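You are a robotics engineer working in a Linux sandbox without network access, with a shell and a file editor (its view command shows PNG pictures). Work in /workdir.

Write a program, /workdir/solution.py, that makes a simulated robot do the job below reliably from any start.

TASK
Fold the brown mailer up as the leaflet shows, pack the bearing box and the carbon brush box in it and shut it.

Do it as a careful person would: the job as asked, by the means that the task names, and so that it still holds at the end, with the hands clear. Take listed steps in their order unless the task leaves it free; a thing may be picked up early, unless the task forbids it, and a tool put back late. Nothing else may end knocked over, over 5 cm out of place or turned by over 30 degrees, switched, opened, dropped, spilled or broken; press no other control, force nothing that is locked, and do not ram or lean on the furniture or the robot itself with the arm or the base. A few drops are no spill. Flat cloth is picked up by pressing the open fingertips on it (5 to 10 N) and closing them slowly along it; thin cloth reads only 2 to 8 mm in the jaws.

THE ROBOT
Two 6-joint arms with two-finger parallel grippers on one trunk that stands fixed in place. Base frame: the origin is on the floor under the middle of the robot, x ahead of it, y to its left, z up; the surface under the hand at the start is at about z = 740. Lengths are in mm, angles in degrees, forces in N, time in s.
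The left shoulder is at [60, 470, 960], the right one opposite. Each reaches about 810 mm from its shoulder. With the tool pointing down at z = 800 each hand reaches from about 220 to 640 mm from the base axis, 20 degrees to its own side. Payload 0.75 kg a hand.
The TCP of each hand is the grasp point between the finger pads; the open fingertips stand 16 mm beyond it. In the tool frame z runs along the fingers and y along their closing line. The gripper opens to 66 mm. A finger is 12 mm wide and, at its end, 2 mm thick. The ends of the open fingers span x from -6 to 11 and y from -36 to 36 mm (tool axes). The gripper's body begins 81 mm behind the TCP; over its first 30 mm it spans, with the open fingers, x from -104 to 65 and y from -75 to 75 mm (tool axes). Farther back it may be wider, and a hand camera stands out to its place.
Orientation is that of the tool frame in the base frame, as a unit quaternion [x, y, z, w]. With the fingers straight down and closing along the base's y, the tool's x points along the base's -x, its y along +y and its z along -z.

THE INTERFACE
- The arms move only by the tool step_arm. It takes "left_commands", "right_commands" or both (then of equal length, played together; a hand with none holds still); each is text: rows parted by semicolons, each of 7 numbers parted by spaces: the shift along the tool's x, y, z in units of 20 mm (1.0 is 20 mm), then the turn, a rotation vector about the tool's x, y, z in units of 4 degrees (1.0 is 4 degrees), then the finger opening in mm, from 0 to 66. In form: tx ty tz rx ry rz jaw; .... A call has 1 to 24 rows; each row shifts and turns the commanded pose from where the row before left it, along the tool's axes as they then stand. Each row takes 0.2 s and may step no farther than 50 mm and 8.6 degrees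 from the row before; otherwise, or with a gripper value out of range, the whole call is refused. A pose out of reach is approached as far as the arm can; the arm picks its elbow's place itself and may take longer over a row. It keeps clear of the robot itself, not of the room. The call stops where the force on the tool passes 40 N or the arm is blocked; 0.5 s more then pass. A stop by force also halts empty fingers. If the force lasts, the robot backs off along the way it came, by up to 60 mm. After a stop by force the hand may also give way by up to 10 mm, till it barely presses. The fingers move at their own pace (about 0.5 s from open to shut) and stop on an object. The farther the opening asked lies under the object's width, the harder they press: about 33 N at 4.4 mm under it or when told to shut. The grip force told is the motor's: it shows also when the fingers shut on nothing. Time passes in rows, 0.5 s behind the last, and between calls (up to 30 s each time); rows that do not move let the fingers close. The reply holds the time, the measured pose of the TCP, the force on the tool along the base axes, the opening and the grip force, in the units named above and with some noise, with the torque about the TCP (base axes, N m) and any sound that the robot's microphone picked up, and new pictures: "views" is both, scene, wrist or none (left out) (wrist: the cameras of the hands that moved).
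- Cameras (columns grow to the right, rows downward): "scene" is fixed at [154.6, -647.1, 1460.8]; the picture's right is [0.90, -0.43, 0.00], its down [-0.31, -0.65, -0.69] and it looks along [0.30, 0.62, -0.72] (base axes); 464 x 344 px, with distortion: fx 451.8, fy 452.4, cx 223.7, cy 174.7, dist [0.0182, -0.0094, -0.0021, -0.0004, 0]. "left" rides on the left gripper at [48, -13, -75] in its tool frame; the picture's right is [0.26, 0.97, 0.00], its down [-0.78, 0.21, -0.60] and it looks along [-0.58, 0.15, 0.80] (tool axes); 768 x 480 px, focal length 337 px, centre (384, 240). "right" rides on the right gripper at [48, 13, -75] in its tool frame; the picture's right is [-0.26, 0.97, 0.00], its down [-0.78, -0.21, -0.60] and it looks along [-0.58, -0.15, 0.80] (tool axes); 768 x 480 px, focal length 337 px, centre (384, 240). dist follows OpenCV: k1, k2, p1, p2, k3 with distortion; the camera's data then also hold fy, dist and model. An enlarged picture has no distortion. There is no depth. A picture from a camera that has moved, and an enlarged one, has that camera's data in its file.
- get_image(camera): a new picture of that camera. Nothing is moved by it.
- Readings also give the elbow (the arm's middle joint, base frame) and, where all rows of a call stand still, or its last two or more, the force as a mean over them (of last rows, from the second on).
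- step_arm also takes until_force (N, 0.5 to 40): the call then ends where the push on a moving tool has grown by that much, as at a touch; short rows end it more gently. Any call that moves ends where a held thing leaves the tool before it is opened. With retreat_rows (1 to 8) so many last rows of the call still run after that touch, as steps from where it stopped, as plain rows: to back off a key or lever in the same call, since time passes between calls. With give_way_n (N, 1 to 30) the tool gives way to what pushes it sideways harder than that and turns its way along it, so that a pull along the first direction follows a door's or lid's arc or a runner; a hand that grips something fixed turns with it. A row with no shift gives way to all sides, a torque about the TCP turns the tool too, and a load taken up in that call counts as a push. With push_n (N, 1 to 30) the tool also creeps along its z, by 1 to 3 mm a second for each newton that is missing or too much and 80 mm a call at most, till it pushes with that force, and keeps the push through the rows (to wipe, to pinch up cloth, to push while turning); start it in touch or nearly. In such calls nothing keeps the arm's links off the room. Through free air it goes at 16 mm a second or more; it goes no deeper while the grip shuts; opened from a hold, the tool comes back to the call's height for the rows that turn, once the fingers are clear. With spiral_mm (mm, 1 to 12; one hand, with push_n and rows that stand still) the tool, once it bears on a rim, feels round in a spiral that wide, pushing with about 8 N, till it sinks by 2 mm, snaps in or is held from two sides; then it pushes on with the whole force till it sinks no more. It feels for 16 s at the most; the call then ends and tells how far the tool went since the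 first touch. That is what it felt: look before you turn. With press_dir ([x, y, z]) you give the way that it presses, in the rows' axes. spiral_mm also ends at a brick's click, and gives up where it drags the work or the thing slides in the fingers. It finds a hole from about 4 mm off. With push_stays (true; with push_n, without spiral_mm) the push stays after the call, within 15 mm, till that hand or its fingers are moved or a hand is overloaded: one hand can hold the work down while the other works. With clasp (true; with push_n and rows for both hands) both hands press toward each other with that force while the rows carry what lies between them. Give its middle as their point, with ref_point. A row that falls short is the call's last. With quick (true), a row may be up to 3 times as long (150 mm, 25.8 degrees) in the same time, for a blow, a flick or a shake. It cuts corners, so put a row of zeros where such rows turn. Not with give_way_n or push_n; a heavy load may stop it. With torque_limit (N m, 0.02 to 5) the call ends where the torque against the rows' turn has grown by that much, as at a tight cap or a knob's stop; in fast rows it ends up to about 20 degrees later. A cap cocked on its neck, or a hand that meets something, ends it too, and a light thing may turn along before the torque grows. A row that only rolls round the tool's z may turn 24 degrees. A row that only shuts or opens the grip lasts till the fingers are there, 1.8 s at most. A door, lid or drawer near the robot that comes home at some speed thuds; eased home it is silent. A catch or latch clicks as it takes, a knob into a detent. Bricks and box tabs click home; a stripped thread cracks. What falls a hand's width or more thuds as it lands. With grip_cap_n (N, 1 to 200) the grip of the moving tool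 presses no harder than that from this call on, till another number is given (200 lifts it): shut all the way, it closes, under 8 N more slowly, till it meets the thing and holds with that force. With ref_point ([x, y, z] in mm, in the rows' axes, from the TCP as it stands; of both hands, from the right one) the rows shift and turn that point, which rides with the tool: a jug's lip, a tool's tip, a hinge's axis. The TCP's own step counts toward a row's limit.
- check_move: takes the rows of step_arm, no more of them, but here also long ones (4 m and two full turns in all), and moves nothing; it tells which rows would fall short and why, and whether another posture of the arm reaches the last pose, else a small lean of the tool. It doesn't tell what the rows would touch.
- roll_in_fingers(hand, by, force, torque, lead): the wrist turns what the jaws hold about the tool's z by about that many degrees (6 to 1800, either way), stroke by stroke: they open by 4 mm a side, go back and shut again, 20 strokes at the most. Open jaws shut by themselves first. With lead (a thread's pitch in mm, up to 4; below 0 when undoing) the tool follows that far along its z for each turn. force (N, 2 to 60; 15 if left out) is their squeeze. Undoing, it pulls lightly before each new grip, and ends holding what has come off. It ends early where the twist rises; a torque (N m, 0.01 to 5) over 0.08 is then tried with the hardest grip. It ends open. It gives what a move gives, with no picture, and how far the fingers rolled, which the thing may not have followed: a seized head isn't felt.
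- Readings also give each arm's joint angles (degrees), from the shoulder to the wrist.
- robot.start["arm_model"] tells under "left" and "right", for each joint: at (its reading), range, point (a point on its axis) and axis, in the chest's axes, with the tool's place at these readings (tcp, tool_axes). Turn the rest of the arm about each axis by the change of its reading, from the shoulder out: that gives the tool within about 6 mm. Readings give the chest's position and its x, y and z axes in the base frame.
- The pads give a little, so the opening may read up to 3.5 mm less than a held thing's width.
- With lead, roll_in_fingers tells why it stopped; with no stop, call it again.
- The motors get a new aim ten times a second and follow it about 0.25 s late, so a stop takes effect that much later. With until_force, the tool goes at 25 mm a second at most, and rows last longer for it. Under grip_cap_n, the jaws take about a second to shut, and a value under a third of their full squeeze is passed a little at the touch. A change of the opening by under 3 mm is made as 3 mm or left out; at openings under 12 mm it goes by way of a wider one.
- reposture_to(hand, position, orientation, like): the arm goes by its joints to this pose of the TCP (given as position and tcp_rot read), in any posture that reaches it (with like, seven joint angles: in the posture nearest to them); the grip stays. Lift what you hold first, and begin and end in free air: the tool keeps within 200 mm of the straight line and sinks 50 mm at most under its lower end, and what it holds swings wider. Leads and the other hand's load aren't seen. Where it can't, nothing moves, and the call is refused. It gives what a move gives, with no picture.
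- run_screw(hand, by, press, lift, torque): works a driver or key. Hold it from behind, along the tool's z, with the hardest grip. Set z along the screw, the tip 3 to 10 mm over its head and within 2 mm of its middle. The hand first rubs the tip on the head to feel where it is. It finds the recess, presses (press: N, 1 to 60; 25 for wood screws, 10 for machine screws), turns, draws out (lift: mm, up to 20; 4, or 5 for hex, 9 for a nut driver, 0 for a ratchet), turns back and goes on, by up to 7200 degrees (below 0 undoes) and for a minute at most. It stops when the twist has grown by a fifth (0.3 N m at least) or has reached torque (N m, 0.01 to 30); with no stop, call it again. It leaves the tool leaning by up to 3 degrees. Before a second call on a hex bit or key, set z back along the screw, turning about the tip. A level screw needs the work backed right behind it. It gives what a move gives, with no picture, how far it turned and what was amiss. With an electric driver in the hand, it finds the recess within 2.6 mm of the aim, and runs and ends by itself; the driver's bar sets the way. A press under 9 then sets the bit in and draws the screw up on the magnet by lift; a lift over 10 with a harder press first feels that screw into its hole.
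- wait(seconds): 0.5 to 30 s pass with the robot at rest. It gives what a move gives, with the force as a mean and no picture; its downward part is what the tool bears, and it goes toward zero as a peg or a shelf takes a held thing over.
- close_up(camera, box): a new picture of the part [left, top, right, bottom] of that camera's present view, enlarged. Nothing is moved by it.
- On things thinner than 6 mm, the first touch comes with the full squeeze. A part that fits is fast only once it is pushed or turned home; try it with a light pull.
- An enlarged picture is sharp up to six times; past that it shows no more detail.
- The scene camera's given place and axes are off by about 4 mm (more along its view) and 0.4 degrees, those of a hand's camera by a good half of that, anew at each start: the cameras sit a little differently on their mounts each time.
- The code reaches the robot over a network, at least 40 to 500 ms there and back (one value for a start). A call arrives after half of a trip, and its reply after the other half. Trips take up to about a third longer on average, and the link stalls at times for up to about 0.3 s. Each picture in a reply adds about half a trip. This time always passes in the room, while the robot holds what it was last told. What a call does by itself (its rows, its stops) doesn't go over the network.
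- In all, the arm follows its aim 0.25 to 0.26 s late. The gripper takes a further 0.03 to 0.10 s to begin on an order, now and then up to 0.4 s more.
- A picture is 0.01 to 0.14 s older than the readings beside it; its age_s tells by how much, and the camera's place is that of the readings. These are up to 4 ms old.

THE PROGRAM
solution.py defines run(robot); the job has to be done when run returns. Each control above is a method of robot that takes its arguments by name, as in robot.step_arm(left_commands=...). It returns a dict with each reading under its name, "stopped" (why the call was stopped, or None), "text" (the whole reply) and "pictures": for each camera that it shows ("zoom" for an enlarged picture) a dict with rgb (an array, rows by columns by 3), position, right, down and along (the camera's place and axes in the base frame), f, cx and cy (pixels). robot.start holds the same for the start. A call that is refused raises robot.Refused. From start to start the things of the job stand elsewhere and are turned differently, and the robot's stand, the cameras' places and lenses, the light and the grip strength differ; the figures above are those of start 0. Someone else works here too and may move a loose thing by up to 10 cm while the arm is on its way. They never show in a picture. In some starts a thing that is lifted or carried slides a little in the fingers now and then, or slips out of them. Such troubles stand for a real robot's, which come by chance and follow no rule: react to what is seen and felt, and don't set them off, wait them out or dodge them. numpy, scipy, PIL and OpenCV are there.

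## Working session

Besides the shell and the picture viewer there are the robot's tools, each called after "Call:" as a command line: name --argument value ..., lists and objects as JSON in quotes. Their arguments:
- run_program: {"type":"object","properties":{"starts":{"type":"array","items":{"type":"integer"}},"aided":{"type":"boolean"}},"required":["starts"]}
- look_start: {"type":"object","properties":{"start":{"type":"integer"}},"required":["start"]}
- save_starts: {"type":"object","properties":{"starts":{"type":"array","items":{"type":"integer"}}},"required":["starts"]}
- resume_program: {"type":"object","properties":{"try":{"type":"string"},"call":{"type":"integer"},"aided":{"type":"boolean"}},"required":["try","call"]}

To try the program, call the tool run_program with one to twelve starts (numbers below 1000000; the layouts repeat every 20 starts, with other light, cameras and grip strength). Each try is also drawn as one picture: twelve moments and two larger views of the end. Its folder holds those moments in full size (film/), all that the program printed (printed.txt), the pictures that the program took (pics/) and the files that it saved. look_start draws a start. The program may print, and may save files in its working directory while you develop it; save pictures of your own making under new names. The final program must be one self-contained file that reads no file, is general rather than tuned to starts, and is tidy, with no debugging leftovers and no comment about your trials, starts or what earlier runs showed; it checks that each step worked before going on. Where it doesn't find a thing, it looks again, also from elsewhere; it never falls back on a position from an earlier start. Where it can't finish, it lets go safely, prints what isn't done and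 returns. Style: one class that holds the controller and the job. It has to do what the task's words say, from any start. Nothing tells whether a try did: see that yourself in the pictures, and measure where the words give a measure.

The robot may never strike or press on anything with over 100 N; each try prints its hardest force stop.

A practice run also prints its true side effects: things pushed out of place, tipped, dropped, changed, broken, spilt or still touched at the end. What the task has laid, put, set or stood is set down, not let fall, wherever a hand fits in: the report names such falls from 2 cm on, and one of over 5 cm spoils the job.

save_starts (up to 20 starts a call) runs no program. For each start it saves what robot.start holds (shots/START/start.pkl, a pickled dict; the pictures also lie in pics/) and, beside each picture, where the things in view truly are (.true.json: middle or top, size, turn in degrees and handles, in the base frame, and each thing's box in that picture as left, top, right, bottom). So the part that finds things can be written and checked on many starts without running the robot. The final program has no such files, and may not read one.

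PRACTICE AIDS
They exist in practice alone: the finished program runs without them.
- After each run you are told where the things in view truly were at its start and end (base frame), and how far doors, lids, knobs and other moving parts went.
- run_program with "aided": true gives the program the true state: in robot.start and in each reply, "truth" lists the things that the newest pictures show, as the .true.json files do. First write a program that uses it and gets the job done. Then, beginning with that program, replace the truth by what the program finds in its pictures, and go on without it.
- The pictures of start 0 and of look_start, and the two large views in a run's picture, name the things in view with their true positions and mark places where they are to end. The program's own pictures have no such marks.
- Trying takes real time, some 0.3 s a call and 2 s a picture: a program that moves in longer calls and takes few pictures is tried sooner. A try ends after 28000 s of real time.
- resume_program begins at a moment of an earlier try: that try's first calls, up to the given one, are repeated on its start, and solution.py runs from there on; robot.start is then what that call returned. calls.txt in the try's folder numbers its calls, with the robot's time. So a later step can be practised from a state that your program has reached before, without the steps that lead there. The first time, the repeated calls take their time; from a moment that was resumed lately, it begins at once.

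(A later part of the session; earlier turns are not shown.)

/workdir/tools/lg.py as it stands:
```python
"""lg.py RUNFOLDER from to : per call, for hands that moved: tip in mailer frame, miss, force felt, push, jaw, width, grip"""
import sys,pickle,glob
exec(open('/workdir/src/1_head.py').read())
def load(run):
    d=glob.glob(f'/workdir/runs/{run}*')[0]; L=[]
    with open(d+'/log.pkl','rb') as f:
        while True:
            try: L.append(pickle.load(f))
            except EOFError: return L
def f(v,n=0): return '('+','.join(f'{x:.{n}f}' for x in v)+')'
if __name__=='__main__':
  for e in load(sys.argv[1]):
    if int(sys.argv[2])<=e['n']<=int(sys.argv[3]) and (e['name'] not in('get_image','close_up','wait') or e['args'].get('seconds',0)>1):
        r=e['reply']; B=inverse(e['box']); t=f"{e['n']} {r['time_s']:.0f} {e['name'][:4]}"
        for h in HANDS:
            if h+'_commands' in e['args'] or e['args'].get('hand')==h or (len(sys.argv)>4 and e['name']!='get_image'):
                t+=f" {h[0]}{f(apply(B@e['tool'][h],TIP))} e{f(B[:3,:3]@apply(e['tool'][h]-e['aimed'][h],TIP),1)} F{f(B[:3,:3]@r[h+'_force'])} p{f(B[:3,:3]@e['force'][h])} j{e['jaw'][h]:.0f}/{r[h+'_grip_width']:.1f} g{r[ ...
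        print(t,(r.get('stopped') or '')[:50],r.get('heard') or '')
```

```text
truly, at the end (base frame, mm): green plug middle [348.0, -368.0, 770.0], turned -90.0 degrees; black plug middle [310.0, -368.0, 770.0], turned -90.0 degrees; brown plug middle [386.0, -368.0, 770.0], turned -90.0 degrees; brown mailer left wall top middle [369.0, 93.0, 797.0], turned to 88.6 degrees (shut 90.0, open 0.0); brown mailer right wall top middle [379.0, -87.0, 796.0], turned to 91.4 degrees (shut 90.0, open 0.0); blue plug middle [424.0, -368.0, 770.0], turned -90.0 degrees; brown mailer left outer wall middle [368.0, 97.0, 769.0], turned to 89.5 degrees (shut 90.0, open 0.0); brown mailer right outer wall middle [379.0, -90.0, 769.0], turned to 89.5 degrees (shut 90.0, open 0.0); brown mailer left lid wing middle [369.0, 86.0, 774.0], turned to 88.9 degrees (shut 90.0, open 0.0); brown mailer left inner wall middle [369.0, 89.0, 770.0], turned to 90.7 degrees (shut 90.0, open 0.0); brown mailer right lid wing middle [378.0, -79.0, 774.0], turned to 88.9 degrees (shut 90.0, open 0.0); brown mailer right inner wall middle [378.0, -83.0, 769.0], turned to 87.9 degrees (shut 90.0, open 0.0); brown mailer lid middle [374.0, 3.0, 794.0], turned to 91.1 degrees (shut 90.0, open 0.0); brown mailer front wall middle [317.0, 0.0, 769.0], turned to 89.2 degrees (shut 90.0, open 0.0); brown mailer tuck flap middle [320.0, 0.0, 768.0], turned to 88.4 degrees (shut 90.0, open 0.0); brown mailer back wall middle [429.0, 6.0, 769.0], turned to 91.3 degrees (shut 90.0, open 0.0)
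truly, parts that move: brown mailer left back ear turns from 90 (shut) to 0 (open) degrees: 0 at the start, -32.2 to 154.9 on the way, 89.5 at the end; brown mailer left outer wall turns from 90 (shut) to 0 (open) degrees: -0 at the start, -0.2 to 90.5 on the way, 89.5 at the end; brown mailer left wall top turns from 90 (shut) to 0 (open) degrees: 0 at the start, -0.5 to 90 on the way, 88.6 at the end; brown mailer left inner wall turns from 90 (shut) to 0 (open) degrees: 0 at the start, -0.1 to 115.1 on the way, 90.7 at the end; brown mailer left lid wing turns from 90 (shut) to 0 (open) degrees: 0 at the start, -3.1 to 152.9 on the way, 88.9 at the end; brown mailer back wall turns from 90 (shut) to 0 (open) degrees: -0 at the start, -0 to 149.5 on the way, 91.3 at the end; brown mailer left front ear turns from 90 (shut) to 0 (open) degrees: -0 at the start, -33.6 to 155.4 on the way, 89.5 at the end; brown mailer right inner wall turns from 90 (shut) to 0 (open) degrees: 0 at the start, 0 to 120.6 on the way, 87.9 at the end
Trouble: the bearing box isn't in the fingers
The mailer is folded, packed and shut.

start 33: the program ran to its end; ended at 1224 s after 811 calls; force stops 3, the hardest at 46 N; side effects: none; picture: runs/075_start33/film.png
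truly, at the start (base frame, mm): brown mailer middle [361.0, -115.0, 741.0], turned -3.0 degrees; bearing box middle [454.0, 205.0, 749.0], turned 38.0 degrees; brown mailer inside top [362.0, -111.0, 743.0], turned -3.0 degrees; carbon brush box middle [432.0, -329.0, 748.0], turned -31.0 degrees; brown mailer lid middle [370.0, 51.0, 741.0], turned to -0.0 degrees (shut 90.0, open 0.0); brown mailer tuck flap middle [374.0, 130.0, 741.0], turned to -0.0 degrees (shut 90.0, open 0.0); brown mailer left lid wing middle [268.0, 58.0, 741.0], turned to 0.0 degrees (shut 90.0, open 0.0); brown mailer back wall middle [366.0, -31.0, 741.0], turned to -0.0 degrees (shut 90.0, open 0.0); brown mailer right lid wing middle [472.0, 47.0, 741.0], turned to 0.0 degrees (shut 90.0, open 0.0); brown mailer left back ear middle [251.0, -26.0, 741.0], turned to 0.0 degrees (shut 90.0, open 0.0); brown mailer right back ear middle [480.0, -38.0, 741.0], turned to 0.0 degrees (shut 90.0, open 0.0); brown mailer front wall middle [357.0, -198.0, 741.0], turned to 0.0 degrees (shut 90.0, open 0.0); brown mailer left outer wall middle [241.0, -108.0, 741.0], turned to -0.0 degrees (shut 90.0, open 0.0); brown mailer left front ear middle [242.0, -191.0, 741.0], turned to -0.0 degrees (shut 90.0, open 0.0); brown mailer left wall top middle [210.0, -107.0, 741.0], turned to -0.0 degrees (shut 90.0, open 0.0); brown mailer right outer wall middle [482.0, -121.0, 741.0], turned to -0.0 degrees (shut 90.0, open 0.0)
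truly, at the end (base frame, mm): brown mailer middle [389.0, -19.0, 741.0], turned -91.0 degrees; bearing box middle [501.0, 257.0, 749.0], turned 90.0 degrees; brown mailer inside top [393.0, -19.0, 743.0], turned -91.0 degrees; carbon brush box middle [426.0, -389.0, 748.0], turned -180.0 degrees; brown mailer right lid wing middle [450.0, -122.0, 852.0], turned to 1.2 degrees (shut 90.0, open 0.0); brown mailer left lid wing middle [453.0, 82.0, 852.0], turned to -1.4 degrees (shut 90.0, open 0.0); brown mailer left inner wall middle [390.0, 93.0, 810.0], turned to 78.8 degrees (shut 90.0, open 0.0); brown mailer left wall top middle [390.0, 110.0, 788.0], turned to 3.9 degrees (shut 90.0, open 0.0); brown mailer right inner wall middle [386.0, -200.0, 751.0], turned to 19.2 degrees (shut 90.0, open 0.0); brown mailer tuck flap middle [456.0, -20.0, 930.0], turned to -0.0 degrees (shut 90.0, open 0.0); brown mailer right front ear middle [354.0, -108.0, 770.0], turned to 92.0 degrees (shut 90.0, open 0.0); brown mailer right wall top middle [387.0, -171.0, 742.0], turned to 0.1 degrees (shut 90.0, open 0.0); brown mailer left outer wall middle [390.0, 91.0, 763.0], turned to 51.7 degrees (shut 90.0, open 0.0); brown mailer right back ear middle [421.0, -110.0, 769.0], turned to 88.9 degrees (shut 90.0, open 0.0); brown mailer left front ear middle [355.0, 68.0, 770.0], turned to 97.5 degrees (shut 90.0, open 0.0); brown mailer right outer wall middle [387.0, -140.0, 742.0], turned to 0.5 degrees (shut 90.0, open 0.0)
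truly, parts that move: brown mailer lid turns from 90 (shut) to 0 (open) degrees: -0 at the start, -1.6 to 6.9 on the way, -0.3 at the end; brown mailer tuck flap turns from 90 (shut) to 0 (open) degrees: -0 at the start, -0 to -0 on the way, -0 at the end; brown mailer left lid wing turns from 90 (shut) to 0 (open) degrees: 0 at the start, -4.6 to 0 on the way, -1.4 at the end; brown mailer back wall turns from 90 (shut) to 0 (open) degrees: -0 at the start, -0 to 149.5 on the way, 86.9 at the end; brown mailer right lid wing turns from 90 (shut) to 0 (open) degrees: 0 at the start, 0 to 9.7 on the way, 1.2 at the end; brown mailer left back ear turns from 90 (shut) to 0 (open) degrees: 0 at the start, -32.4 to 149 on the way, 85 at the end; brown mailer right back ear turns from 90 (shut) to 0 (open) degrees: 0 at the start, -32.4 to 154.7 on the way, 88.9 at the end; brown mailer front wall turns from 90 (shut) to 0 (open) degrees: 0 at the start, 0 to 143.5 on the way, 85.2 at the end
Trouble: a move was stopped: stopped in row 2 (left hand): the force on the tool passed its limit at 46 N (the readings are from after the stop); the commanded pose is now the measured one
Trouble: a move was stopped: stopped in row 2 (left hand): the force on the tool passed its limit at 45 N (the readings are from after the stop); the commanded pose is now the measured one
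Stopped, as bending the left outer and the left top and the left inner didn't work. Not done: rolling the side walls over, packing the two boxes, shutting the lid.

start 34: the program ran to its end; ended at 165 s after 128 calls; force stops 0; side effects: none; picture: runs/075_start34/film.png
truly, at the start (base frame, mm): brown mailer middle [346.0, -102.0, 741.0], turned -85.0 degrees; bearing box middle [364.0, 146.0, 749.0], turned -176.0 degrees; brown mailer inside top [350.0, -102.0, 743.0], turned -85.0 degrees; carbon brush box middle [430.0, -388.0, 748.0], turned -22.0 degrees; brown mailer left outer wall middle [335.0, 18.0, 741.0], turned to -0.0 degrees (shut 90.0, open 0.0); brown mailer left wall top middle [332.0, 49.0, 741.0], turned to 0.0 degrees (shut 90.0, open 0.0); brown mailer left back ear middle [418.0, 19.0, 741.0], turned to 0.0 degrees (shut 90.0, open 0.0); brown mailer left inner wall middle [329.0, 79.0, 741.0], turned to 0.0 degrees (shut 90.0, open 0.0); brown mailer left front ear middle [253.0, 4.0, 741.0], turned to -0.0 degrees (shut 90.0, open 0.0); brown mailer back wall middle [430.0, -95.0, 741.0], turned to -0.0 degrees (shut 90.0, open 0.0); brown mailer left lid wing middle [504.0, 15.0, 741.0], turned to 0.0 degrees (shut 90.0, open 0.0); brown mailer front wall middle [263.0, -110.0, 741.0], turned to 0.0 degrees (shut 90.0, open 0.0); brown mailer lid middle [512.0, -87.0, 741.0], turned to -0.0 degrees (shut 90.0, open 0.0); brown mailer right inner wall middle [363.0, -284.0, 741.0], turned to 0.0 degrees (shut 90.0, open 0.0); brown plug middle [386.0, -568.0, 770.0], turned -90.0 degrees; blue plug middle [424.0, -568.0, 770.0], turned -90.0 degrees
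truly, at the end (base frame, mm): brown mailer middle [409.0, -106.0, 757.0], turned -154.0 degrees; bearing box middle [364.0, 146.0, 749.0], turned -176.0 degrees; brown mailer inside top [411.0, -110.0, 757.0], turned -154.0 degrees; carbon brush box middle [425.0, -402.0, 748.0], turned -34.0 degrees; brown mailer right lid wing middle [391.0, -300.0, 742.0], turned to 1.1 degrees (shut 90.0, open 0.0); brown mailer right back ear middle [342.0, -229.0, 742.0], turned to 1.1 degrees (shut 90.0, open 0.0); brown mailer right wall top middle [273.0, -174.0, 757.0], turned to 0.8 degrees (shut 90.0, open 0.0); brown mailer right inner wall middle [246.0, -187.0, 758.0], turned to 0.9 degrees (shut 90.0, open 0.0); brown mailer right outer wall middle [300.0, -160.0, 757.0], turned to 0.1 degrees (shut 90.0, open 0.0); brown mailer lid middle [482.0, -253.0, 742.0], turned to 0.0 degrees (shut 90.0, open 0.0); brown mailer left front ear middle [476.0, 16.0, 779.0], turned to 0.4 degrees (shut 90.0, open 0.0); brown mailer back wall middle [445.0, -180.0, 742.0], turned to 15.1 degrees (shut 90.0, open 0.0); brown mailer front wall middle [373.0, -34.0, 779.0], turned to 0.4 degrees (shut 90.0, open 0.0); brown mailer tuck flap middle [517.0, -324.0, 742.0], turned to 0.1 degrees (shut 90.0, open 0.0); brown mailer right front ear middle [270.0, -86.0, 779.0], turned to 0.8 degrees (shut 90.0, open 0.0); green plug middle [348.0, -568.0, 770.0], turned -90.0 degrees
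truly, parts that move: brown mailer left outer wall turns from 90 (shut) to 0 (open) degrees: -0 at the start, -0 to -0 on the way, -0 at the end; brown mailer left wall top turns from 90 (shut) to 0 (open) degrees: 0 at the start, 0 to 0 on the way, -0 at the end; brown mailer left back ear turns from 90 (shut) to 0 (open) degrees: 0 at the start, 0 to 0 on the way, 0 at the end; brown mailer left inner wall turns from 90 (shut) to 0 (open) degrees: 0 at the start, 0 to 0 on the way, -0 at the end; brown mailer left front ear turns from 90 (shut) to 0 (open) degrees: -0 at the start, -0 to 0.4 on the way, 0.4 at the end; brown mailer back wall turns from 90 (shut) to 0 (open) degrees: -0 at the start, -0 to 42.4 on the way, 15.1 at the end; brown mailer left lid wing turns from 90 (shut) to 0 (open) degrees: 0 at the start, 0 to 0.1 on the way, 0.1 at the end; brown mailer front wall turns from 90 (shut) to 0 (open) degrees: 0 at the start, 0 to 0.4 on the way, 0.4 at the end
Trouble: the mailer can't be made out
Trouble: the mailer can't be made out
Stopped, as the mailer is lost from sight. Not done: starting the creases, raising the front and back walls, turning the ears in, rolling the side walls over, packing the two boxes, shutting the lid.

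start 35: the program ran to its end; ended at 1516 s after 902 calls; force stops 0; side effects: none; picture: runs/075_start35/film.png
truly, at the start (base frame, mm): brown mailer middle [341.0, -11.0, 741.0], turned -90.0 degrees; bearing box middle [386.0, 259.0, 749.0], turned -69.0 degrees; brown mailer inside top [345.0, -11.0, 743.0], turned -90.0 degrees; carbon brush box middle [439.0, -284.0, 748.0], turned 115.0 degrees; brown mailer left wall top middle [341.0, 141.0, 741.0], turned to 0.0 degrees (shut 90.0, open 0.0); brown mailer left inner wall middle [341.0, 171.0, 741.0], turned to 0.0 degrees (shut 90.0, open 0.0); brown mailer left outer wall middle [341.0, 110.0, 741.0], turned to -0.0 degrees (shut 90.0, open 0.0); brown mailer left front ear middle [258.0, 104.0, 741.0], turned to -0.0 degrees (shut 90.0, open 0.0); brown mailer left back ear middle [424.0, 104.0, 741.0], turned to 0.0 degrees (shut 90.0, open 0.0); brown mailer front wall middle [257.0, -11.0, 741.0], turned to 0.0 degrees (shut 90.0, open 0.0); brown mailer right outer wall middle [341.0, -132.0, 741.0], turned to -0.0 degrees (shut 90.0, open 0.0); brown mailer right wall top middle [341.0, -163.0, 741.0], turned to 0.0 degrees (shut 90.0, open 0.0); brown mailer right inner wall middle [341.0, -193.0, 741.0], turned to 0.0 degrees (shut 90.0, open 0.0); brown mailer right front ear middle [258.0, -126.0, 741.0], turned to -0.0 degrees (shut 90.0, open 0.0); brown mailer back wall middle [425.0, -11.0, 741.0], turned to -0.0 degrees (shut 90.0, open 0.0); brown mailer left lid wing middle [508.0, 91.0, 741.0], turned to 0.0 degrees (shut 90.0, open 0.0)
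truly, at the end (base frame, mm): brown mailer left wall top middle [367.0, 87.0, 797.0], turned to 90.0 degrees (shut 90.0, open 0.0); brown mailer right wall top middle [375.0, -93.0, 796.0], turned to 93.1 degrees (shut 90.0, open 0.0); brown mailer left outer wall middle [367.0, 90.0, 769.0], turned to 89.5 degrees (shut 90.0, open 0.0); brown mailer left lid wing middle [368.0, 79.0, 774.0], turned to 88.9 degrees (shut 90.0, open 0.0); brown mailer right outer wall middle [375.0, -97.0, 769.0], turned to 89.5 degrees (shut 90.0, open 0.0); brown mailer left inner wall middle [367.0, 83.0, 770.0], turned to 89.3 degrees (shut 90.0, open 0.0); brown mailer right lid wing middle [375.0, -85.0, 774.0], turned to 89.7 degrees (shut 90.0, open 0.0); brown mailer right inner wall middle [375.0, -90.0, 769.0], turned to 86.2 degrees (shut 90.0, open 0.0); green plug middle [348.0, -468.0, 770.0], turned -90.0 degrees; black plug middle [310.0, -468.0, 770.0], turned -90.0 degrees; brown plug middle [386.0, -468.0, 770.0], turned -90.0 degrees; blue plug middle [424.0, -468.0, 770.0], turned -90.0 degrees; brown mailer lid middle [372.0, -3.0, 794.0], turned to 91.4 degrees (shut 90.0, open 0.0); brown mailer front wall middle [314.0, -6.0, 769.0], turned to 89.3 degrees (shut 90.0, open 0.0); brown mailer tuck flap middle [318.0, -6.0, 768.0], turned to 88.1 degrees (shut 90.0, open 0.0); brown mailer back wall middle [427.0, -1.0, 769.0], turned to 90.9 degrees (shut 90.0, open 0.0)
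truly, parts that move: brown mailer left wall top turns from 90 (shut) to 0 (open) degrees: 0 at the start, 0 to 90.7 on the way, 90 at the end; brown mailer left inner wall turns from 90 (shut) to 0 (open) degrees: 0 at the start, 0 to 110.7 on the way, 89.3 at the end; brown mailer left outer wall turns from 90 (shut) to 0 (open) degrees: -0 at the start, -0.2 to 90.5 on the way, 89.5 at the end; brown mailer left front ear turns from 90 (shut) to 0 (open) degrees: -0 at the start, -46.7 to 153.7 on the way, 89.5 at the end; brown mailer left back ear turns from 90 (shut) to 0 (open) degrees: 0 at the start, -29.5 to 155 on the way, 89.5 at the end; brown mailer front wall turns from 90 (shut) to 0 (open) degrees: 0 at the start, 0 to 151.4 on the way, 89.3 at the end; brown mailer right outer wall turns from 90 (shut) to 0 (open) degrees: -0 at the start, -0.4 to 90.5 on the way, 89.5 at the end; brown mailer right wall top turns from 90 (shut) to 0 (open) degrees: 0 at the start, 0 to 94.9 on the way, 93.1 at the end
Trouble: the left arm was stopped: stopped (left hand): the held thing left the tool; the commanded pose is now the measured one
The mailer is folded, packed and shut.

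start 36: the program ran to its end; ended at 1551 s after 819 calls; force stops 4, the hardest at 46 N; side effects: none; picture: runs/075_start36/film.png
truly, at the start (base frame, mm): brown mailer middle [341.0, -44.0, 741.0], turned -72.0 degrees; bearing box middle [415.0, 191.0, 749.0], turned -134.0 degrees; brown mailer inside top [345.0, -42.0, 743.0], turned -72.0 degrees; carbon brush box middle [347.0, -306.0, 748.0], turned -176.0 degrees; brown mailer left outer wall middle [303.0, 71.0, 741.0], turned to -0.0 degrees (shut 90.0, open 0.0); brown mailer left wall top middle [293.0, 101.0, 741.0], turned to 0.0 degrees (shut 90.0, open 0.0); brown mailer right front ear middle [299.0, -178.0, 741.0], turned to -0.0 degrees (shut 90.0, open 0.0); brown mailer left inner wall middle [284.0, 129.0, 741.0], turned to 0.0 degrees (shut 90.0, open 0.0); brown mailer left front ear middle [226.0, 39.0, 741.0], turned to -0.0 degrees (shut 90.0, open 0.0); brown mailer right outer wall middle [379.0, -158.0, 741.0], turned to -0.0 degrees (shut 90.0, open 0.0); brown mailer right wall top middle [389.0, -188.0, 741.0], turned to 0.0 degrees (shut 90.0, open 0.0); brown mailer left back ear middle [383.0, 91.0, 741.0], turned to 0.0 degrees (shut 90.0, open 0.0); brown mailer front wall middle [262.0, -70.0, 741.0], turned to 0.0 degrees (shut 90.0, open 0.0); brown mailer right inner wall middle [398.0, -216.0, 741.0], turned to 0.0 degrees (shut 90.0, open 0.0); brown mailer right back ear middle [456.0, -126.0, 741.0], turned to 0.0 degrees (shut 90.0, open 0.0); brown mailer back wall middle [421.0, -17.0, 741.0], turned to -0.0 degrees (shut 90.0, open 0.0)
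truly, at the end (base frame, mm): brown mailer middle [384.0, -18.0, 741.0], turned -90.0 degrees; bearing box middle [350.0, 255.0, 749.0], turned 179.0 degrees; brown mailer inside top [388.0, -18.0, 743.0], turned -90.0 degrees; carbon brush box middle [347.0, -306.0, 748.0], turned -176.0 degrees; brown mailer right lid wing middle [444.0, -120.0, 853.0], turned to 0.5 degrees (shut 90.0, open 0.0); brown mailer left lid wing middle [444.0, 84.0, 853.0], turned to 0.8 degrees (shut 90.0, open 0.0); brown mailer left inner wall middle [384.0, 91.0, 806.0], turned to 88.0 degrees (shut 90.0, open 0.0); brown mailer left wall top middle [384.0, 111.0, 788.0], turned to 3.9 degrees (shut 90.0, open 0.0); brown mailer right inner wall middle [384.0, -199.0, 751.0], turned to 16.4 degrees (shut 90.0, open 0.0); brown mailer tuck flap middle [447.0, -18.0, 930.0], turned to -0.0 degrees (shut 90.0, open 0.0); brown mailer left outer wall middle [384.0, 92.0, 763.0], turned to 52.1 degrees (shut 90.0, open 0.0); brown mailer right front ear middle [350.0, -107.0, 769.0], turned to 91.8 degrees (shut 90.0, open 0.0); brown mailer left front ear middle [351.0, 72.0, 769.0], turned to 89.9 degrees (shut 90.0, open 0.0); brown mailer right wall top middle [384.0, -170.0, 742.0], turned to 0.2 degrees (shut 90.0, open 0.0); brown mailer right back ear middle [417.0, -110.0, 769.0], turned to 85.9 degrees (shut 90.0, open 0.0); brown mailer left back ear middle [417.0, 72.0, 769.0], turned to 88.4 degrees (shut 90.0, open 0.0)
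truly, parts that move: brown mailer left outer wall turns from 90 (shut) to 0 (open) degrees: -0 at the start, -1.2 to 91.2 on the way, 52.1 at the end; brown mailer left wall top turns from 90 (shut) to 0 (open) degrees: 0 at the start, -25.4 to 60.7 on the way, 3.9 at the end; brown mailer right front ear turns from 90 (shut) to 0 (open) degrees: -0 at the start, -21.2 to 158.2 on the way, 91.8 at the end; brown mailer left inner wall turns from 90 (shut) to 0 (open) degrees: 0 at the start, 0 to 150.3 on the way, 88 at the end; brown mailer left front ear turns from 90 (shut) to 0 (open) degrees: -0 at the start, -21.2 to 164.1 on the way, 89.9 at the end; brown mailer right outer wall turns from 90 (shut) to 0 (open) degrees: -0 at the start, -0.3 to 1.2 on the way, 0.8 at the end; brown mailer right wall top turns from 90 (shut) to 0 (open) degrees: 0 at the start, 0 to 14.3 on the way, 0.2 at the end; brown mailer left back ear turns from 90 (shut) to 0 (open) degrees: 0 at the start, -31.1 to 152.5 on the way, 88.4 at the end
Trouble: a move was stopped: stopped in row 2 (left hand): the force on the tool passed its limit at 46 N (the readings are from after the stop); the commanded pose is now the measured one
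Trouble: a move was stopped: stopped in row 3 (left hand): the force on the tool passed its limit at 40 N (the readings are from after the stop); the commanded pose is now the measured one
Trouble: a move was stopped: stopped in row 2 (left hand): the force on the tool passed its limit at 43 N (the readings are from after the stop); the commanded pose is now the measured one
Stopped, as bending the left outer and the left top and the left inner didn't work. Not done: rolling the side walls over, packing the two boxes, shutting the lid.

start 37: the program ran to its end; ended at 1238 s after 820 calls; force stops 4, the hardest at 40 N; side effects: none; picture: runs/075_start37/film.png
truly, at the start (base frame, mm): brown mailer middle [345.0, 23.0, 741.0], turned -87.0 degrees; bearing box middle [443.0, 352.0, 749.0], turned 171.0 degrees; brown mailer inside top [349.0, 24.0, 743.0], turned -87.0 degrees; carbon brush box middle [431.0, -275.0, 748.0], turned 22.0 degrees; brown mailer right inner wall middle [356.0, -159.0, 741.0], turned to 0.0 degrees (shut 90.0, open 0.0); brown mailer right wall top middle [354.0, -128.0, 741.0], turned to 0.0 degrees (shut 90.0, open 0.0); brown mailer right outer wall middle [352.0, -97.0, 741.0], turned to -0.0 degrees (shut 90.0, open 0.0); brown mailer right back ear middle [434.0, -86.0, 741.0], turned to 0.0 degrees (shut 90.0, open 0.0); brown mailer right front ear middle [269.0, -96.0, 741.0], turned to -0.0 degrees (shut 90.0, open 0.0); brown plug middle [386.0, -368.0, 770.0], turned -90.0 degrees; green plug middle [348.0, -368.0, 770.0], turned -90.0 degrees; blue plug middle [424.0, -368.0, 770.0], turned -90.0 degrees; brown mailer right lid wing middle [518.0, -69.0, 741.0], turned to 0.0 degrees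 (shut 90.0, open 0.0); black plug middle [310.0, -368.0, 770.0], turned -90.0 degrees; brown mailer left outer wall middle [338.0, 144.0, 741.0], turned to -0.0 degrees (shut 90.0, open 0.0); brown mailer left wall top middle [337.0, 175.0, 741.0], turned to 0.0 degrees (shut 90.0, open 0.0)
truly, at the end (base frame, mm): brown mailer middle [390.0, -5.0, 741.0], turned -91.0 degrees; bearing box middle [419.0, 392.0, 749.0], turned -89.0 degrees; brown mailer inside top [394.0, -5.0, 743.0], turned -91.0 degrees; carbon brush box middle [431.0, -275.0, 748.0], turned 22.0 degrees; brown mailer right lid wing middle [451.0, -108.0, 852.0], turned to 0.9 degrees (shut 90.0, open 0.0); brown mailer left lid wing middle [453.0, 96.0, 852.0], turned to 1.1 degrees (shut 90.0, open 0.0); brown mailer left inner wall middle [391.0, 108.0, 810.0], turned to 79.5 degrees (shut 90.0, open 0.0); brown mailer left wall top middle [391.0, 124.0, 788.0], turned to 1.6 degrees (shut 90.0, open 0.0); green plug middle [348.0, -368.0, 770.0], turned -90.0 degrees; black plug middle [310.0, -368.0, 770.0], turned -90.0 degrees; brown plug middle [386.0, -368.0, 770.0], turned -90.0 degrees; brown mailer right inner wall middle [388.0, -185.0, 753.0], turned to 23.2 degrees (shut 90.0, open 0.0); blue plug middle [424.0, -368.0, 770.0], turned -90.0 degrees; brown mailer tuck flap middle [457.0, -6.0, 930.0], turned to -0.0 degrees (shut 90.0, open 0.0); brown mailer right front ear middle [355.0, -95.0, 769.0], turned to 89.7 degrees (shut 90.0, open 0.0); brown mailer right wall top middle [388.0, -157.0, 742.0], turned to 0.5 degrees (shut 90.0, open 0.0)
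truly, parts that move: brown mailer right inner wall turns from 90 (shut) to 0 (open) degrees: 0 at the start, 0 to 54.1 on the way, 23.2 at the end; brown mailer right wall top turns from 90 (shut) to 0 (open) degrees: 0 at the start, 0 to 14.2 on the way, 0.5 at the end; brown mailer right outer wall turns from 90 (shut) to 0 (open) degrees: -0 at the start, -0.2 to 3.7 on the way, 0.6 at the end; brown mailer right back ear turns from 90 (shut) to 0 (open) degrees: 0 at the start, -30 to 151 on the way, 86.8 at the end; brown mailer right front ear turns from 90 (shut) to 0 (open) degrees: -0 at the start, -27.9 to 155.6 on the way, 89.7 at the end; brown mailer right lid wing turns from 90 (shut) to 0 (open) degrees: 0 at the start, -0.1 to 1.1 on the way, 0.9 at the end; brown mailer left outer wall turns from 90 (shut) to 0 (open) degrees: -0 at the start, -0.4 to 91 on the way, 51.8 at the end; brown mailer left wall top turns from 90 (shut) to 0 (open) degrees: 0 at the start, -27.9 to 60.1 on the way, 1.6 at the end
Trouble: a move was stopped: stopped in row 2 (left hand): the force on the tool passed its limit at 40 N (the readings are from after the stop); the commanded pose is now the measured one
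Trouble: a move was stopped: stopped in row 7 (left hand): the force on the tool passed its limit at 40 N (the readings are from after the stop); the commanded pose is now the measured one
Trouble: a move was stopped: stopped in row 3 (left hand): the force on the tool passed its limit at 40 N (the readings are from after the stop); the commanded pose is now the measured one
Trouble: a move was stopped: stopped in row 3 (left hand): the force on the tool passed its limit at 40 N (the readings are from after the stop); the commanded pose is now the measured one
Stopped, as bending the left outer and the left top and the left inner didn't work. Not done: rolling the side walls over, packing the two boxes, shutting the lid.

start 38: the program ran to its end; ended at 326 s after 211 calls; force stops 0; side effects: mailer left side is still touched; mailer left front ear is still touched; picture: runs/075_start38/film.png
truly, at the start (base frame, mm): brown mailer middle [348.0, 139.0, 741.0], turned -92.0 degrees; bearing box middle [470.0, 332.0, 749.0], turned 39.0 degrees; brown mailer inside top [352.0, 139.0, 743.0], turned -92.0 degrees; carbon brush box middle [353.0, -198.0, 748.0], turned 93.0 degrees; brown mailer right wall top middle [341.0, -12.0, 741.0], turned to 0.0 degrees (shut 90.0, open 0.0); brown mailer right inner wall middle [340.0, -43.0, 741.0], turned to 0.0 degrees (shut 90.0, open 0.0); brown mailer right outer wall middle [343.0, 19.0, 741.0], turned to -0.0 degrees (shut 90.0, open 0.0); brown mailer right back ear middle [426.0, 21.0, 741.0], turned to 0.0 degrees (shut 90.0, open 0.0); brown mailer right front ear middle [260.0, 28.0, 741.0], turned to -0.0 degrees (shut 90.0, open 0.0); brown mailer left inner wall middle [356.0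, 321.0, 741.0], turned to 0.0 degrees (shut 90.0, open 0.0); brown mailer left wall top middle [355.0, 291.0, 741.0], turned to 0.0 degrees (shut 90.0, open 0.0); brown mailer left outer wall middle [353.0, 260.0, 741.0], turned to -0.0 degrees (shut 90.0, open 0.0); brown mailer right lid wing middle [511.0, 30.0, 741.0], turned to 0.0 degrees (shut 90.0, open 0.0); brown mailer left back ear middle [436.0, 250.0, 741.0], turned to 0.0 degrees (shut 90.0, open 0.0); brown mailer back wall middle [432.0, 136.0, 741.0], turned to -0.0 degrees (shut 90.0, open 0.0); brown mailer left front ear middle [270.0, 258.0, 741.0], turned to -0.0 degrees (shut 90.0, open 0.0)
truly, at the end (base frame, mm): brown mailer middle [435.0, 382.0, 930.0], turned 14.0 degrees; bearing box middle [273.0, 409.0, 749.0], turned -26.0 degrees; carbon brush box middle [353.0, -198.0, 748.0], turned 93.0 degrees; brown mailer left back ear middle [344.0, 314.0, 1001.0], turned to 1.3 degrees (shut 90.0, open 0.0); brown mailer left outer wall middle [389.0, 364.0, 1037.0], turned to -33.4 degrees (shut 90.0, open 0.0); brown mailer left wall top middle [390.0, 356.0, 1066.0], turned to 0.3 degrees (shut 90.0, open 0.0); brown mailer left lid wing middle [277.0, 317.0, 947.0], turned to -0.8 degrees (shut 90.0, open 0.0); brown mailer left inner wall middle [392.0, 348.0, 1096.0], turned to 0.0 degrees (shut 90.0, open 0.0); brown mailer back wall middle [400.0, 327.0, 902.0], turned to 69.7 degrees (shut 90.0, open 0.0); brown mailer left front ear middle [393.0, 447.0, 1049.0], turned to -1.4 degrees (shut 90.0, open 0.0); brown mailer lid middle [329.0, 330.0, 860.0], turned to 7.8 degrees (shut 90.0, open 0.0); brown mailer front wall middle [451.0, 462.0, 951.0], turned to 0.3 degrees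 (shut 90.0, open 0.0); brown mailer tuck flap middle [261.0, 337.0, 821.0], turned to 1.4 degrees (shut 90.0, open 0.0); brown mailer right back ear middle [459.0, 341.0, 804.0], turned to -0.0 degrees (shut 90.0, open 0.0); brown mailer right lid wing middle [379.0, 350.0, 775.0], turned to 22.0 degrees (shut 90.0, open 0.0); brown mailer right outer wall middle [496.0, 397.0, 827.0], turned to -1.3 degrees (shut 90.0, open 0.0)
truly, parts that move: brown mailer right wall top turns from 90 (shut) to 0 (open) degrees: 0 at the start, 0 to 0 on the way, 0 at the end; brown mailer right inner wall turns from 90 (shut) to 0 (open) degrees: 0 at the start, 0 to 0 on the way, 0 at the end; brown mailer right outer wall turns from 90 (shut) to 0 (open) degrees: -0 at the start, -10.6 to -0 on the way, -1.3 at the end; brown mailer right back ear turns from 90 (shut) to 0 (open) degrees: 0 at the start, 0 to 0 on the way, -0 at the end; brown mailer right front ear turns from 90 (shut) to 0 (open) degrees: -0 at the start, -0 to -0 on the way, -0 at the end; brown mailer left inner wall turns from 90 (shut) to 0 (open) degrees: 0 at the start, 0 to 0.1 on the way, 0 at the end; brown mailer left wall top turns from 90 (shut) to 0 (open) degrees: 0 at the start, 0 to 0.3 on the way, 0.3 at the end; brown mailer left outer wall turns from 90 (shut) to 0 (open) degrees: -0 at the start, -33.4 to 17.3 on the way, -33.4 at the end
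Trouble: the mailer can't be made out
Trouble: the mailer can't be made out
Stopped, as the mailer is lost from sight. Not done: starting the creases, raising the front and back walls, turning the ears in, rolling the side walls over, packing the two boxes, shutting the lid.

start 39: the program ran to its end; ended at 975 s after 650 calls; force stops 0; side effects: none; picture: runs/075_start39/film.png
truly, at the start (base frame, mm): brown mailer middle [344.0, 12.0, 741.0], turned -86.0 degrees; bearing box middle [393.0, 255.0, 749.0], turned -58.0 degrees; brown mailer inside top [348.0, 12.0, 743.0], turned -86.0 degrees; carbon brush box middle [459.0, -254.0, 748.0], turned -146.0 degrees; brown mailer right outer wall middle [353.0, -109.0, 741.0], turned to -0.0 degrees (shut 90.0, open 0.0); brown mailer right wall top middle [355.0, -140.0, 741.0], turned to 0.0 degrees (shut 90.0, open 0.0); brown mailer right inner wall middle [357.0, -170.0, 741.0], turned to 0.0 degrees (shut 90.0, open 0.0); brown mailer right front ear middle [270.0, -109.0, 741.0], turned to -0.0 degrees (shut 90.0, open 0.0); brown mailer right back ear middle [435.0, -97.0, 741.0], turned to 0.0 degrees (shut 90.0, open 0.0); brown mailer left inner wall middle [331.0, 193.0, 741.0], turned to 0.0 degrees (shut 90.0, open 0.0); brown mailer left wall top middle [334.0, 163.0, 741.0], turned to 0.0 degrees (shut 90.0, open 0.0); brown mailer left outer wall middle [336.0, 132.0, 741.0], turned to -0.0 degrees (shut 90.0, open 0.0); brown mailer left back ear middle [419.0, 132.0, 741.0], turned to 0.0 degrees (shut 90.0, open 0.0); brown mailer front wall middle [261.0, 6.0, 741.0], turned to 0.0 degrees (shut 90.0, open 0.0); brown mailer back wall middle [428.0, 18.0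, 741.0], turned to -0.0 degrees (shut 90.0, open 0.0); brown mailer left front ear middle [254.0, 120.0, 741.0], turned to -0.0 degrees (shut 90.0, open 0.0)
truly, at the end (base frame, mm): brown mailer middle [388.0, 41.0, 742.0], turned -80.0 degrees; bearing box middle [322.0, 303.0, 749.0], turned 90.0 degrees; brown mailer inside top [392.0, 42.0, 743.0], turned -80.0 degrees; carbon brush box middle [459.0, -254.0, 748.0], turned -146.0 degrees; brown mailer left inner wall middle [358.0, 217.0, 755.0], turned to 30.0 degrees (shut 90.0, open 0.0); brown mailer right front ear middle [345.0, -82.0, 767.0], turned to -12.9 degrees (shut 90.0, open 0.0); brown mailer right inner wall middle [419.0, -137.0, 750.0], turned to 17.5 degrees (shut 90.0, open 0.0); brown mailer left front ear middle [307.0, 143.0, 767.0], turned to -12.9 degrees (shut 90.0, open 0.0); brown mailer left wall top middle [363.0, 191.0, 742.0], turned to -0.3 degrees (shut 90.0, open 0.0); brown mailer right wall top middle [414.0, -108.0, 742.0], turned to 0.8 degrees (shut 90.0, open 0.0); brown mailer left lid wing middle [517.0, 167.0, 805.0], turned to 1.4 degrees (shut 90.0, open 0.0); brown mailer left outer wall middle [368.0, 161.0, 742.0], turned to 0.1 degrees (shut 90.0, open 0.0); brown mailer left back ear middle [446.0, 167.0, 757.0], turned to 0.7 degrees (shut 90.0, open 0.0); brown mailer right outer wall middle [409.0, -78.0, 741.0], turned to -0.0 degrees (shut 90.0, open 0.0); brown mailer right back ear middle [485.0, -59.0, 756.0], turned to -0.3 degrees (shut 90.0, open 0.0); folded work shorts middle [413.0, 488.0, 764.0], turned -90.0 degrees
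truly, parts that move: brown mailer right outer wall turns from 90 (shut) to 0 (open) degrees: -0 at the start, -0.2 to 1 on the way, -0 at the end; brown mailer right wall top turns from 90 (shut) to 0 (open) degrees: 0 at the start, 0 to 14 on the way, 0.8 at the end; brown mailer right inner wall turns from 90 (shut) to 0 (open) degrees: 0 at the start, 0 to 45.2 on the way, 17.5 at the end; brown mailer right front ear turns from 90 (shut) to 0 (open) degrees: -0 at the start, -28 to 0.5 on the way, -12.9 at the end; brown mailer right back ear turns from 90 (shut) to 0 (open) degrees: 0 at the start, -0.3 to 0 on the way, -0.3 at the end; brown mailer left inner wall turns from 90 (shut) to 0 (open) degrees: 0 at the start, -0.1 to 65.5 on the way, 30 at the end; brown mailer left wall top turns from 90 (shut) to 0 (open) degrees: 0 at the start, -0.3 to 14.3 on the way, -0.3 at the end; brown mailer left outer wall turns from 90 (shut) to 0 (open) degrees: -0 at the start, -0.2 to 5 on the way, 0.1 at the end
Trouble: the left hand can't reach its work
Trouble: the left hand can't reach its work
Trouble: the left hand can't reach its work
Trouble: the left hand can't reach its work
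Stopped, as bending the back didn't work. Not done: raising the front and back walls, turning the ears in, rolling the side walls over, packing the two boxes, shutting the lid.

start 1: the program ran to its end; ended at 1259 s after 807 calls; force stops 3, the hardest at 40 N; side effects: none; picture: runs/075_start1/film.png
truly, at the start (base frame, mm): brown mailer middle [355.0, 30.0, 741.0], turned -120.0 degrees; bearing box middle [456.0, 352.0, 749.0], turned -76.0 degrees; brown mailer inside top [358.0, 28.0, 743.0], turned -120.0 degrees; carbon brush box middle [340.0, -280.0, 748.0], turned 112.0 degrees; brown mailer left front ear middle [340.0, 171.0, 741.0], turned to -0.0 degrees (shut 90.0, open 0.0); brown mailer left outer wall middle [415.0, 135.0, 741.0], turned to -0.0 degrees (shut 90.0, open 0.0); brown mailer left wall top middle [430.0, 162.0, 741.0], turned to 0.0 degrees (shut 90.0, open 0.0); brown mailer left inner wall middle [445.0, 188.0, 741.0], turned to 0.0 degrees (shut 90.0, open 0.0); brown mailer front wall middle [282.0, 72.0, 741.0], turned to 0.0 degrees (shut 90.0, open 0.0); brown mailer left back ear middle [484.0, 88.0, 741.0], turned to 0.0 degrees (shut 90.0, open 0.0); brown mailer back wall middle [428.0, -12.0, 741.0], turned to -0.0 degrees (shut 90.0, open 0.0); brown mailer right back ear middle [370.0, -111.0, 741.0], turned to 0.0 degrees (shut 90.0, open 0.0); brown mailer right wall top middle [279.0, -102.0, 741.0], turned to 0.0 degrees (shut 90.0, open 0.0); brown mailer right outer wall middle [295.0, -75.0, 741.0], turned to -0.0 degrees (shut 90.0, open 0.0); brown mailer right inner wall middle [264.0, -128.0, 741.0], turned to 0.0 degrees (shut 90.0, open 0.0); brown mailer left lid wing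 middle [551.0, 35.0, 741.0], turned to 0.0 degrees (shut 90.0, open 0.0)
truly, at the end (base frame, mm): brown mailer middle [378.0, 1.0, 741.0], turned -91.0 degrees; bearing box middle [404.0, 379.0, 749.0], turned -79.0 degrees; brown mailer inside top [382.0, 1.0, 743.0], turned -91.0 degrees; carbon brush box middle [340.0, -280.0, 748.0], turned 112.0 degrees; brown mailer right lid wing middle [439.0, -101.0, 852.0], turned to 0.1 degrees (shut 90.0, open 0.0); brown mailer left lid wing middle [441.0, 103.0, 852.0], turned to -0.1 degrees (shut 90.0, open 0.0); brown mailer left wall top middle [379.0, 129.0, 788.0], turned to 31.5 degrees (shut 90.0, open 0.0); brown mailer left inner wall middle [379.0, 103.0, 800.0], turned to 79.2 degrees (shut 90.0, open 0.0); green plug middle [348.0, -368.0, 770.0], turned -90.0 degrees; black plug middle [310.0, -368.0, 770.0], turned -90.0 degrees; brown plug middle [386.0, -368.0, 770.0], turned -90.0 degrees; brown mailer right inner wall middle [376.0, -179.0, 751.0], turned to 17.8 degrees (shut 90.0, open 0.0); blue plug middle [424.0, -368.0, 770.0], turned -90.0 degrees; brown mailer tuck flap middle [444.0, 1.0, 930.0], turned to -0.0 degrees (shut 90.0, open 0.0); brown mailer left outer wall middle [379.0, 112.0, 763.0], turned to 51.9 degrees (shut 90.0, open 0.0); brown mailer right wall top middle [376.0, -151.0, 742.0], turned to 0.5 degrees (shut 90.0, open 0.0)
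truly, parts that move: brown mailer left front ear turns from 90 (shut) to 0 (open) degrees: -0 at the start, -37.9 to 155.3 on the way, 89.9 at the end; brown mailer left outer wall turns from 90 (shut) to 0 (open) degrees: -0 at the start, -0.3 to 90.6 on the way, 51.9 at the end; brown mailer left wall top turns from 90 (shut) to 0 (open) degrees: 0 at the start, 0 to 60.3 on the way, 31.5 at the end; brown mailer left inner wall turns from 90 (shut) to 0 (open) degrees: 0 at the start, 0 to 136.8 on the way, 79.2 at the end; brown mailer front wall turns from 90 (shut) to 0 (open) degrees: 0 at the start, 0 to 149.2 on the way, 88.8 at the end; brown mailer left back ear turns from 90 (shut) to 0 (open) degrees: 0 at the start, -28.1 to 152.8 on the way, 89.3 at the end; brown mailer back wall turns from 90 (shut) to 0 (open) degrees: -0 at the start, -0 to 148.4 on the way, 87.3 at the end; brown mailer right back ear turns from 90 (shut) to 0 (open) degrees: 0 at the start, -28.1 to 154.5 on the way, 88.7 at the end
Trouble: the bearing box isn't in the fingers
Trouble: a move was stopped: stopped in row 7 (left hand): the force on the tool passed its limit at 40 N (the readings are from after the stop); the commanded pose is now the measured one
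Trouble: a move was stopped: stopped in row 6 (left hand): the force on the tool passed its limit at 40 N (the readings are from after the stop); the commanded pose is now the measured one
Trouble: a move was stopped: stopped in row 7 (left hand): the force on the tool passed its limit at 40 N (the readings are from after the stop); the commanded pose is now the measured one
Stopped, as bending the left outer and the left top and the left inner didn't work. Not done: rolling the side walls over, packing the two boxes, shutting the lid.

start 8: the program ran to its end; ended at 1465 s after 840 calls; force stops 3, the hardest at 40 N; side effects: none; picture: runs/075_start8/film.png
truly, at the start (base frame, mm): brown mailer middle [344.0, 108.0, 741.0], turned -94.0 degrees; bearing box middle [465.0, 312.0, 749.0], turned 37.0 degrees; brown mailer inside top [348.0, 108.0, 743.0], turned -94.0 degrees; carbon brush box middle [395.0, -195.0, 748.0], turned 63.0 degrees; brown mailer right inner wall middle [332.0, -74.0, 741.0], turned to 0.0 degrees (shut 90.0, open 0.0); brown mailer right wall top middle [334.0, -43.0, 741.0], turned to 0.0 degrees (shut 90.0, open 0.0); brown mailer right outer wall middle [336.0, -13.0, 741.0], turned to -0.0 degrees (shut 90.0, open 0.0); brown mailer right back ear middle [419.0, -12.0, 741.0], turned to 0.0 degrees (shut 90.0, open 0.0); brown mailer right front ear middle [254.0, -1.0, 741.0], turned to -0.0 degrees (shut 90.0, open 0.0); brown mailer right lid wing middle [504.0, -5.0, 741.0], turned to 0.0 degrees (shut 90.0, open 0.0); brown mailer back wall middle [428.0, 102.0, 741.0], turned to -0.0 degrees (shut 90.0, open 0.0); brown mailer front wall middle [260.0, 114.0, 741.0], turned to 0.0 degrees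 (shut 90.0, open 0.0); brown mailer lid middle [510.0, 97.0, 741.0], turned to -0.0 degrees (shut 90.0, open 0.0); brown mailer left inner wall middle [356.0, 290.0, 741.0], turned to 0.0 degrees (shut 90.0, open 0.0); brown mailer left wall top middle [354.0, 260.0, 741.0], turned to 0.0 degrees (shut 90.0, open 0.0); brown mailer left outer wall middle [352.0, 229.0, 741.0], turned to -0.0 degrees (shut 90.0, open 0.0)
truly, at the end (base frame, mm): brown mailer middle [379.0, -9.0, 741.0], turned -91.0 degrees; bearing box middle [462.0, 398.0, 749.0], turned 90.0 degrees; brown mailer inside top [383.0, -9.0, 743.0], turned -91.0 degrees; carbon brush box middle [514.0, -261.0, 748.0], turned -1.0 degrees; brown mailer right lid wing middle [439.0, -112.0, 853.0], turned to -0.8 degrees (shut 90.0, open 0.0); brown mailer left lid wing middle [442.0, 92.0, 853.0], turned to 1.0 degrees (shut 90.0, open 0.0); brown mailer left wall top middle [381.0, 118.0, 788.0], turned to 27.4 degrees (shut 90.0, open 0.0); brown mailer left inner wall middle [381.0, 94.0, 801.0], turned to 80.3 degrees (shut 90.0, open 0.0); green plug middle [348.0, -368.0, 770.0], turned -90.0 degrees; black plug middle [310.0, -368.0, 770.0], turned -90.0 degrees; brown plug middle [386.0, -368.0, 770.0], turned -90.0 degrees; brown mailer right inner wall middle [376.0, -190.0, 752.0], turned to 19.6 degrees (shut 90.0, open 0.0); blue plug middle [424.0, -368.0, 770.0], turned -90.0 degrees; brown mailer tuck flap middle [444.0, -10.0, 930.0], turned to -0.0 degrees (shut 90.0, open 0.0); brown mailer right wall top middle [377.0, -161.0, 742.0], turned to 0.5 degrees (shut 90.0, open 0.0); brown mailer left outer wall middle [381.0, 101.0, 763.0], turned to 52.0 degrees (shut 90.0, open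 0.0)
truly, parts that move: brown mailer right inner wall turns from 90 (shut) to 0 (open) degrees: 0 at the start, 0 to 47.6 on the way, 19.6 at the end; brown mailer right wall top turns from 90 (shut) to 0 (open) degrees: 0 at the start, 0 to 14.1 on the way, 0.5 at the end; brown mailer right outer wall turns from 90 (shut) to 0 (open) degrees: -0 at the start, -0.2 to 3.8 on the way, 0.7 at the end; brown mailer right back ear turns from 90 (shut) to 0 (open) degrees: 0 at the start, -29 to 152 on the way, 88.3 at the end; brown mailer right front ear turns from 90 (shut) to 0 (open) degrees: -0 at the start, -33.8 to 158.1 on the way, 91.3 at the end; brown mailer right lid wing turns from 90 (shut) to 0 (open) degrees: 0 at the start, -1 to 0 on the way, -0.8 at the end; brown mailer back wall turns from 90 (shut) to 0 (open) degrees: -0 at the start, -0 to 148.6 on the way, 87.8 at the end; brown mailer front wall turns from 90 (shut) to 0 (open) degrees: 0 at the start, 0 to 148.2 on the way, 88.3 at the end
Trouble: the right arm was stopped: stopped (right hand): the held thing left the tool; the commanded pose is now the measured one
Trouble: a move was stopped: stopped in row 7 (left hand): the force on the tool passed its limit at 40 N (the readings are from after the stop); the commanded pose is now the measured one
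Trouble: a move was stopped: stopped in row 8 (left hand): the force on the tool passed its limit at 40 N (the readings are from after the stop); the commanded pose is now the measured one
Trouble: a move was stopped: stopped in row 8 (left hand): the force on the tool passed its limit at 40 N (the readings are from after the stop); the commanded pose is now the measured one
Stopped, as bending the left outer and the left top and the left inner didn't work. Not done: rolling the side walls over, packing the two boxes, shutting the lid.
```

```bash
cd /workdir; for s in 1 8 33 36 37 32 35; do echo == $s; grep -m1 -A5 "side_wall" runs/075_start$s/dev.txt | cut -c1-150 | head -4; done; n=$(grep -m1 side_wall runs/075_start1/dev.txt | tr -d '[]' | cut -d' ' -f1); python3 tools/lg.py 075_start1 $((n+10)) $((n+30)) | cut -c1-150
```

```text
== 1
[668] side_wall left lo lt li try0
  look 714 t1104 (384,4,-88) off(-0.5,-0.0,-0.0) lo52/52 lt33/33 li80/79
[714] side_wall left lo lt li try1
   731  stopped in row 7 (left hand): the force on the tool passed its limit at 40 N (the readings are from after the stop); the commanded pose is now
== 8
[698] side_wall left lo lt li try0
  look 744 t1290 (379,5,-88) off(-0.1,-0.7,0.1) lo53/52 lt31/33 li162/80
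[744] side_wall left lo lt li try1
   762  stopped in row 7 (left hand): the force on the tool passed its limit at 40 N (the readings are from after the stop); the commanded pose is now
== 33
[628] side_wall left lo lt li try0
REFUSED reposture_to (36,19,0,109,16,46,-139) it found no way there; nothing moved
  look 675 t1010 (381,-12,-88) off(-0.7,-0.7,0.3) lo52/52 lt38/33 li77/78 rfe88/92
[675] side_wall left lo lt li try1
== 36
[634] side_wall left lo lt li try0
  look 680 t1277 (382,-10,-88) off(0.2,-0.1,-0.1) lo52/52 lt53/34 li64/81
[680] side_wall left lo lt li try1
   704  stopped in row 2 (left hand): the force on the tool passed its limit at 46 N (the readings are from after the stop); the commanded pose is now
== 37
[667] side_wall left lo lt li try0
  look 713 t1056 (382,4,-86) off(0.8,0.1,-0.5) lo52/52 lt31/33 li78/78
[713] side_wall left lo lt li try1
   731  stopped in row 7 (left hand): the force on the tool passed its limit at 40 N (the readings are from after the stop); the commanded pose is now
== 32
[725] side_wall left lo lt li try0
   754 click, click 
  look 767 t1150 (383,-1,-87) off(1.0,0.3,0.3) lo88/90 lt95/80 li90/?
[767] lock_side left try0
== 35
[563] side_wall left lo lt li try0
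   591 click, click 
  look 605 t994 (380,-7,-88) off(0.8,0.4,-0.4) lo88/90 lt96/80 li89/99
[605] lock_side left try0
678 1041 repo l(-199,-3,91) e(-0.3,-0.7,-1.2) F(-2,-2,0) p(0,0,0) j66/66.0 g0  
679 1043 step l(-176,-4,16) e(-1.2,-1.2,-0.5) F(-2,-3,1) p(0,0,0) j66/66.0 g0  
680 1045 step l(-170,-4,14) e(-1.6,-1.5,-1.8) F(-3,-2,2) p(0,0,0) j66/66.0 g0  
681 1046 step l(-155,-6,46) e(-1.7,-1.5,-3.0) F(-1,-0,-3) p(0,0,0) j60/60.0 g1  
682 1048 step l(-128,-9,77) e(-3.3,-0.7,-3.4) F(-5,-2,0) p(0,0,0) j40/40.6 g0  
683 1051 step l(-88,-10,92) e(-2.3,0.1,-1.1) F(-4,-3,1) p(0,0,0) j26/26.4 g1  
684 1053 step l(-46,-10,86) e(-1.6,0.3,-0.4) F(-5,-3,2) p(0,0,0) j26/26.2 g0  
685 1058 step l(-208,-17,55) e(-0.4,-1.9,-2.0) F(0,1,2) p(0,0,0) j66/66.0 g0  
686 1059 step l(-195,-16,33) e(-1.6,-1.0,-1.6) F(-4,-2,2) p(0,0,0) j66/66.0 g0  
687 1061 step l(-159,-14,56) e(0.2,-0.9,-0.6) F(-3,-2,1) p(1,-0,0) j66/66.0 g0  
688 1063 step l(-116,-13,63) e(4.7,-2.3,0.7) F(-5,-2,2) p(6,-0,-3) j66/65.8 g0  
689 1065 step l(-111,-13,57) e(4.0,-2.2,-1.3) F(-6,-2,9) p(6,0,-11) j66/65.8 g0  
690 1066 step l(-115,-13,49) e(-2.0,-2.4,-3.5) F(1,1,10) p(-0,0,-13) j66/66.0 g0  
691 1068 step l(-111,-11,46) e(-1.9,-0.2,3.5) F(-1,-7,14) p(-4,0,-9) j66/66.0 g0  
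692 1070 step l(-86,-12,18) e(-3.7,-1.0,-4.3) F(-3,-3,2) p(-2,-0,-4) j48/47.8 g0  
693 1071 step r(30,-29,5) e(2.5,-3.5,0.1) F(2,-1,6) p(0,0,-15) j0/0.0 g26  
694 1073 step l(-84,-11,17) e(0.3,-0.4,1.4) F(1,-2,4) p(-2,-0,-2) j26/26.8 g1  
695 1075 step l(-89,-9,16) e(-2.6,2.0,1.3) F(-4,1,2) p(0,0,0) j3/11.0 g23  
696 1076 step l(-88,-9,16) e(0.6,1.6,1.2) F(5,5,0) p(0,0,2) j3/11.2 g24  
697 1078 step l(-92,-11,16) e(-1.6,-0.3,1.0) F(-5,-4,12) p(0,0,-10) j3/8.6 g15  
698 1079 step l(-89,-11,15) e(-0.5,-0.3,-0.2) F(6,3,0) p(0,0,2) j3/11.2 g23  
```

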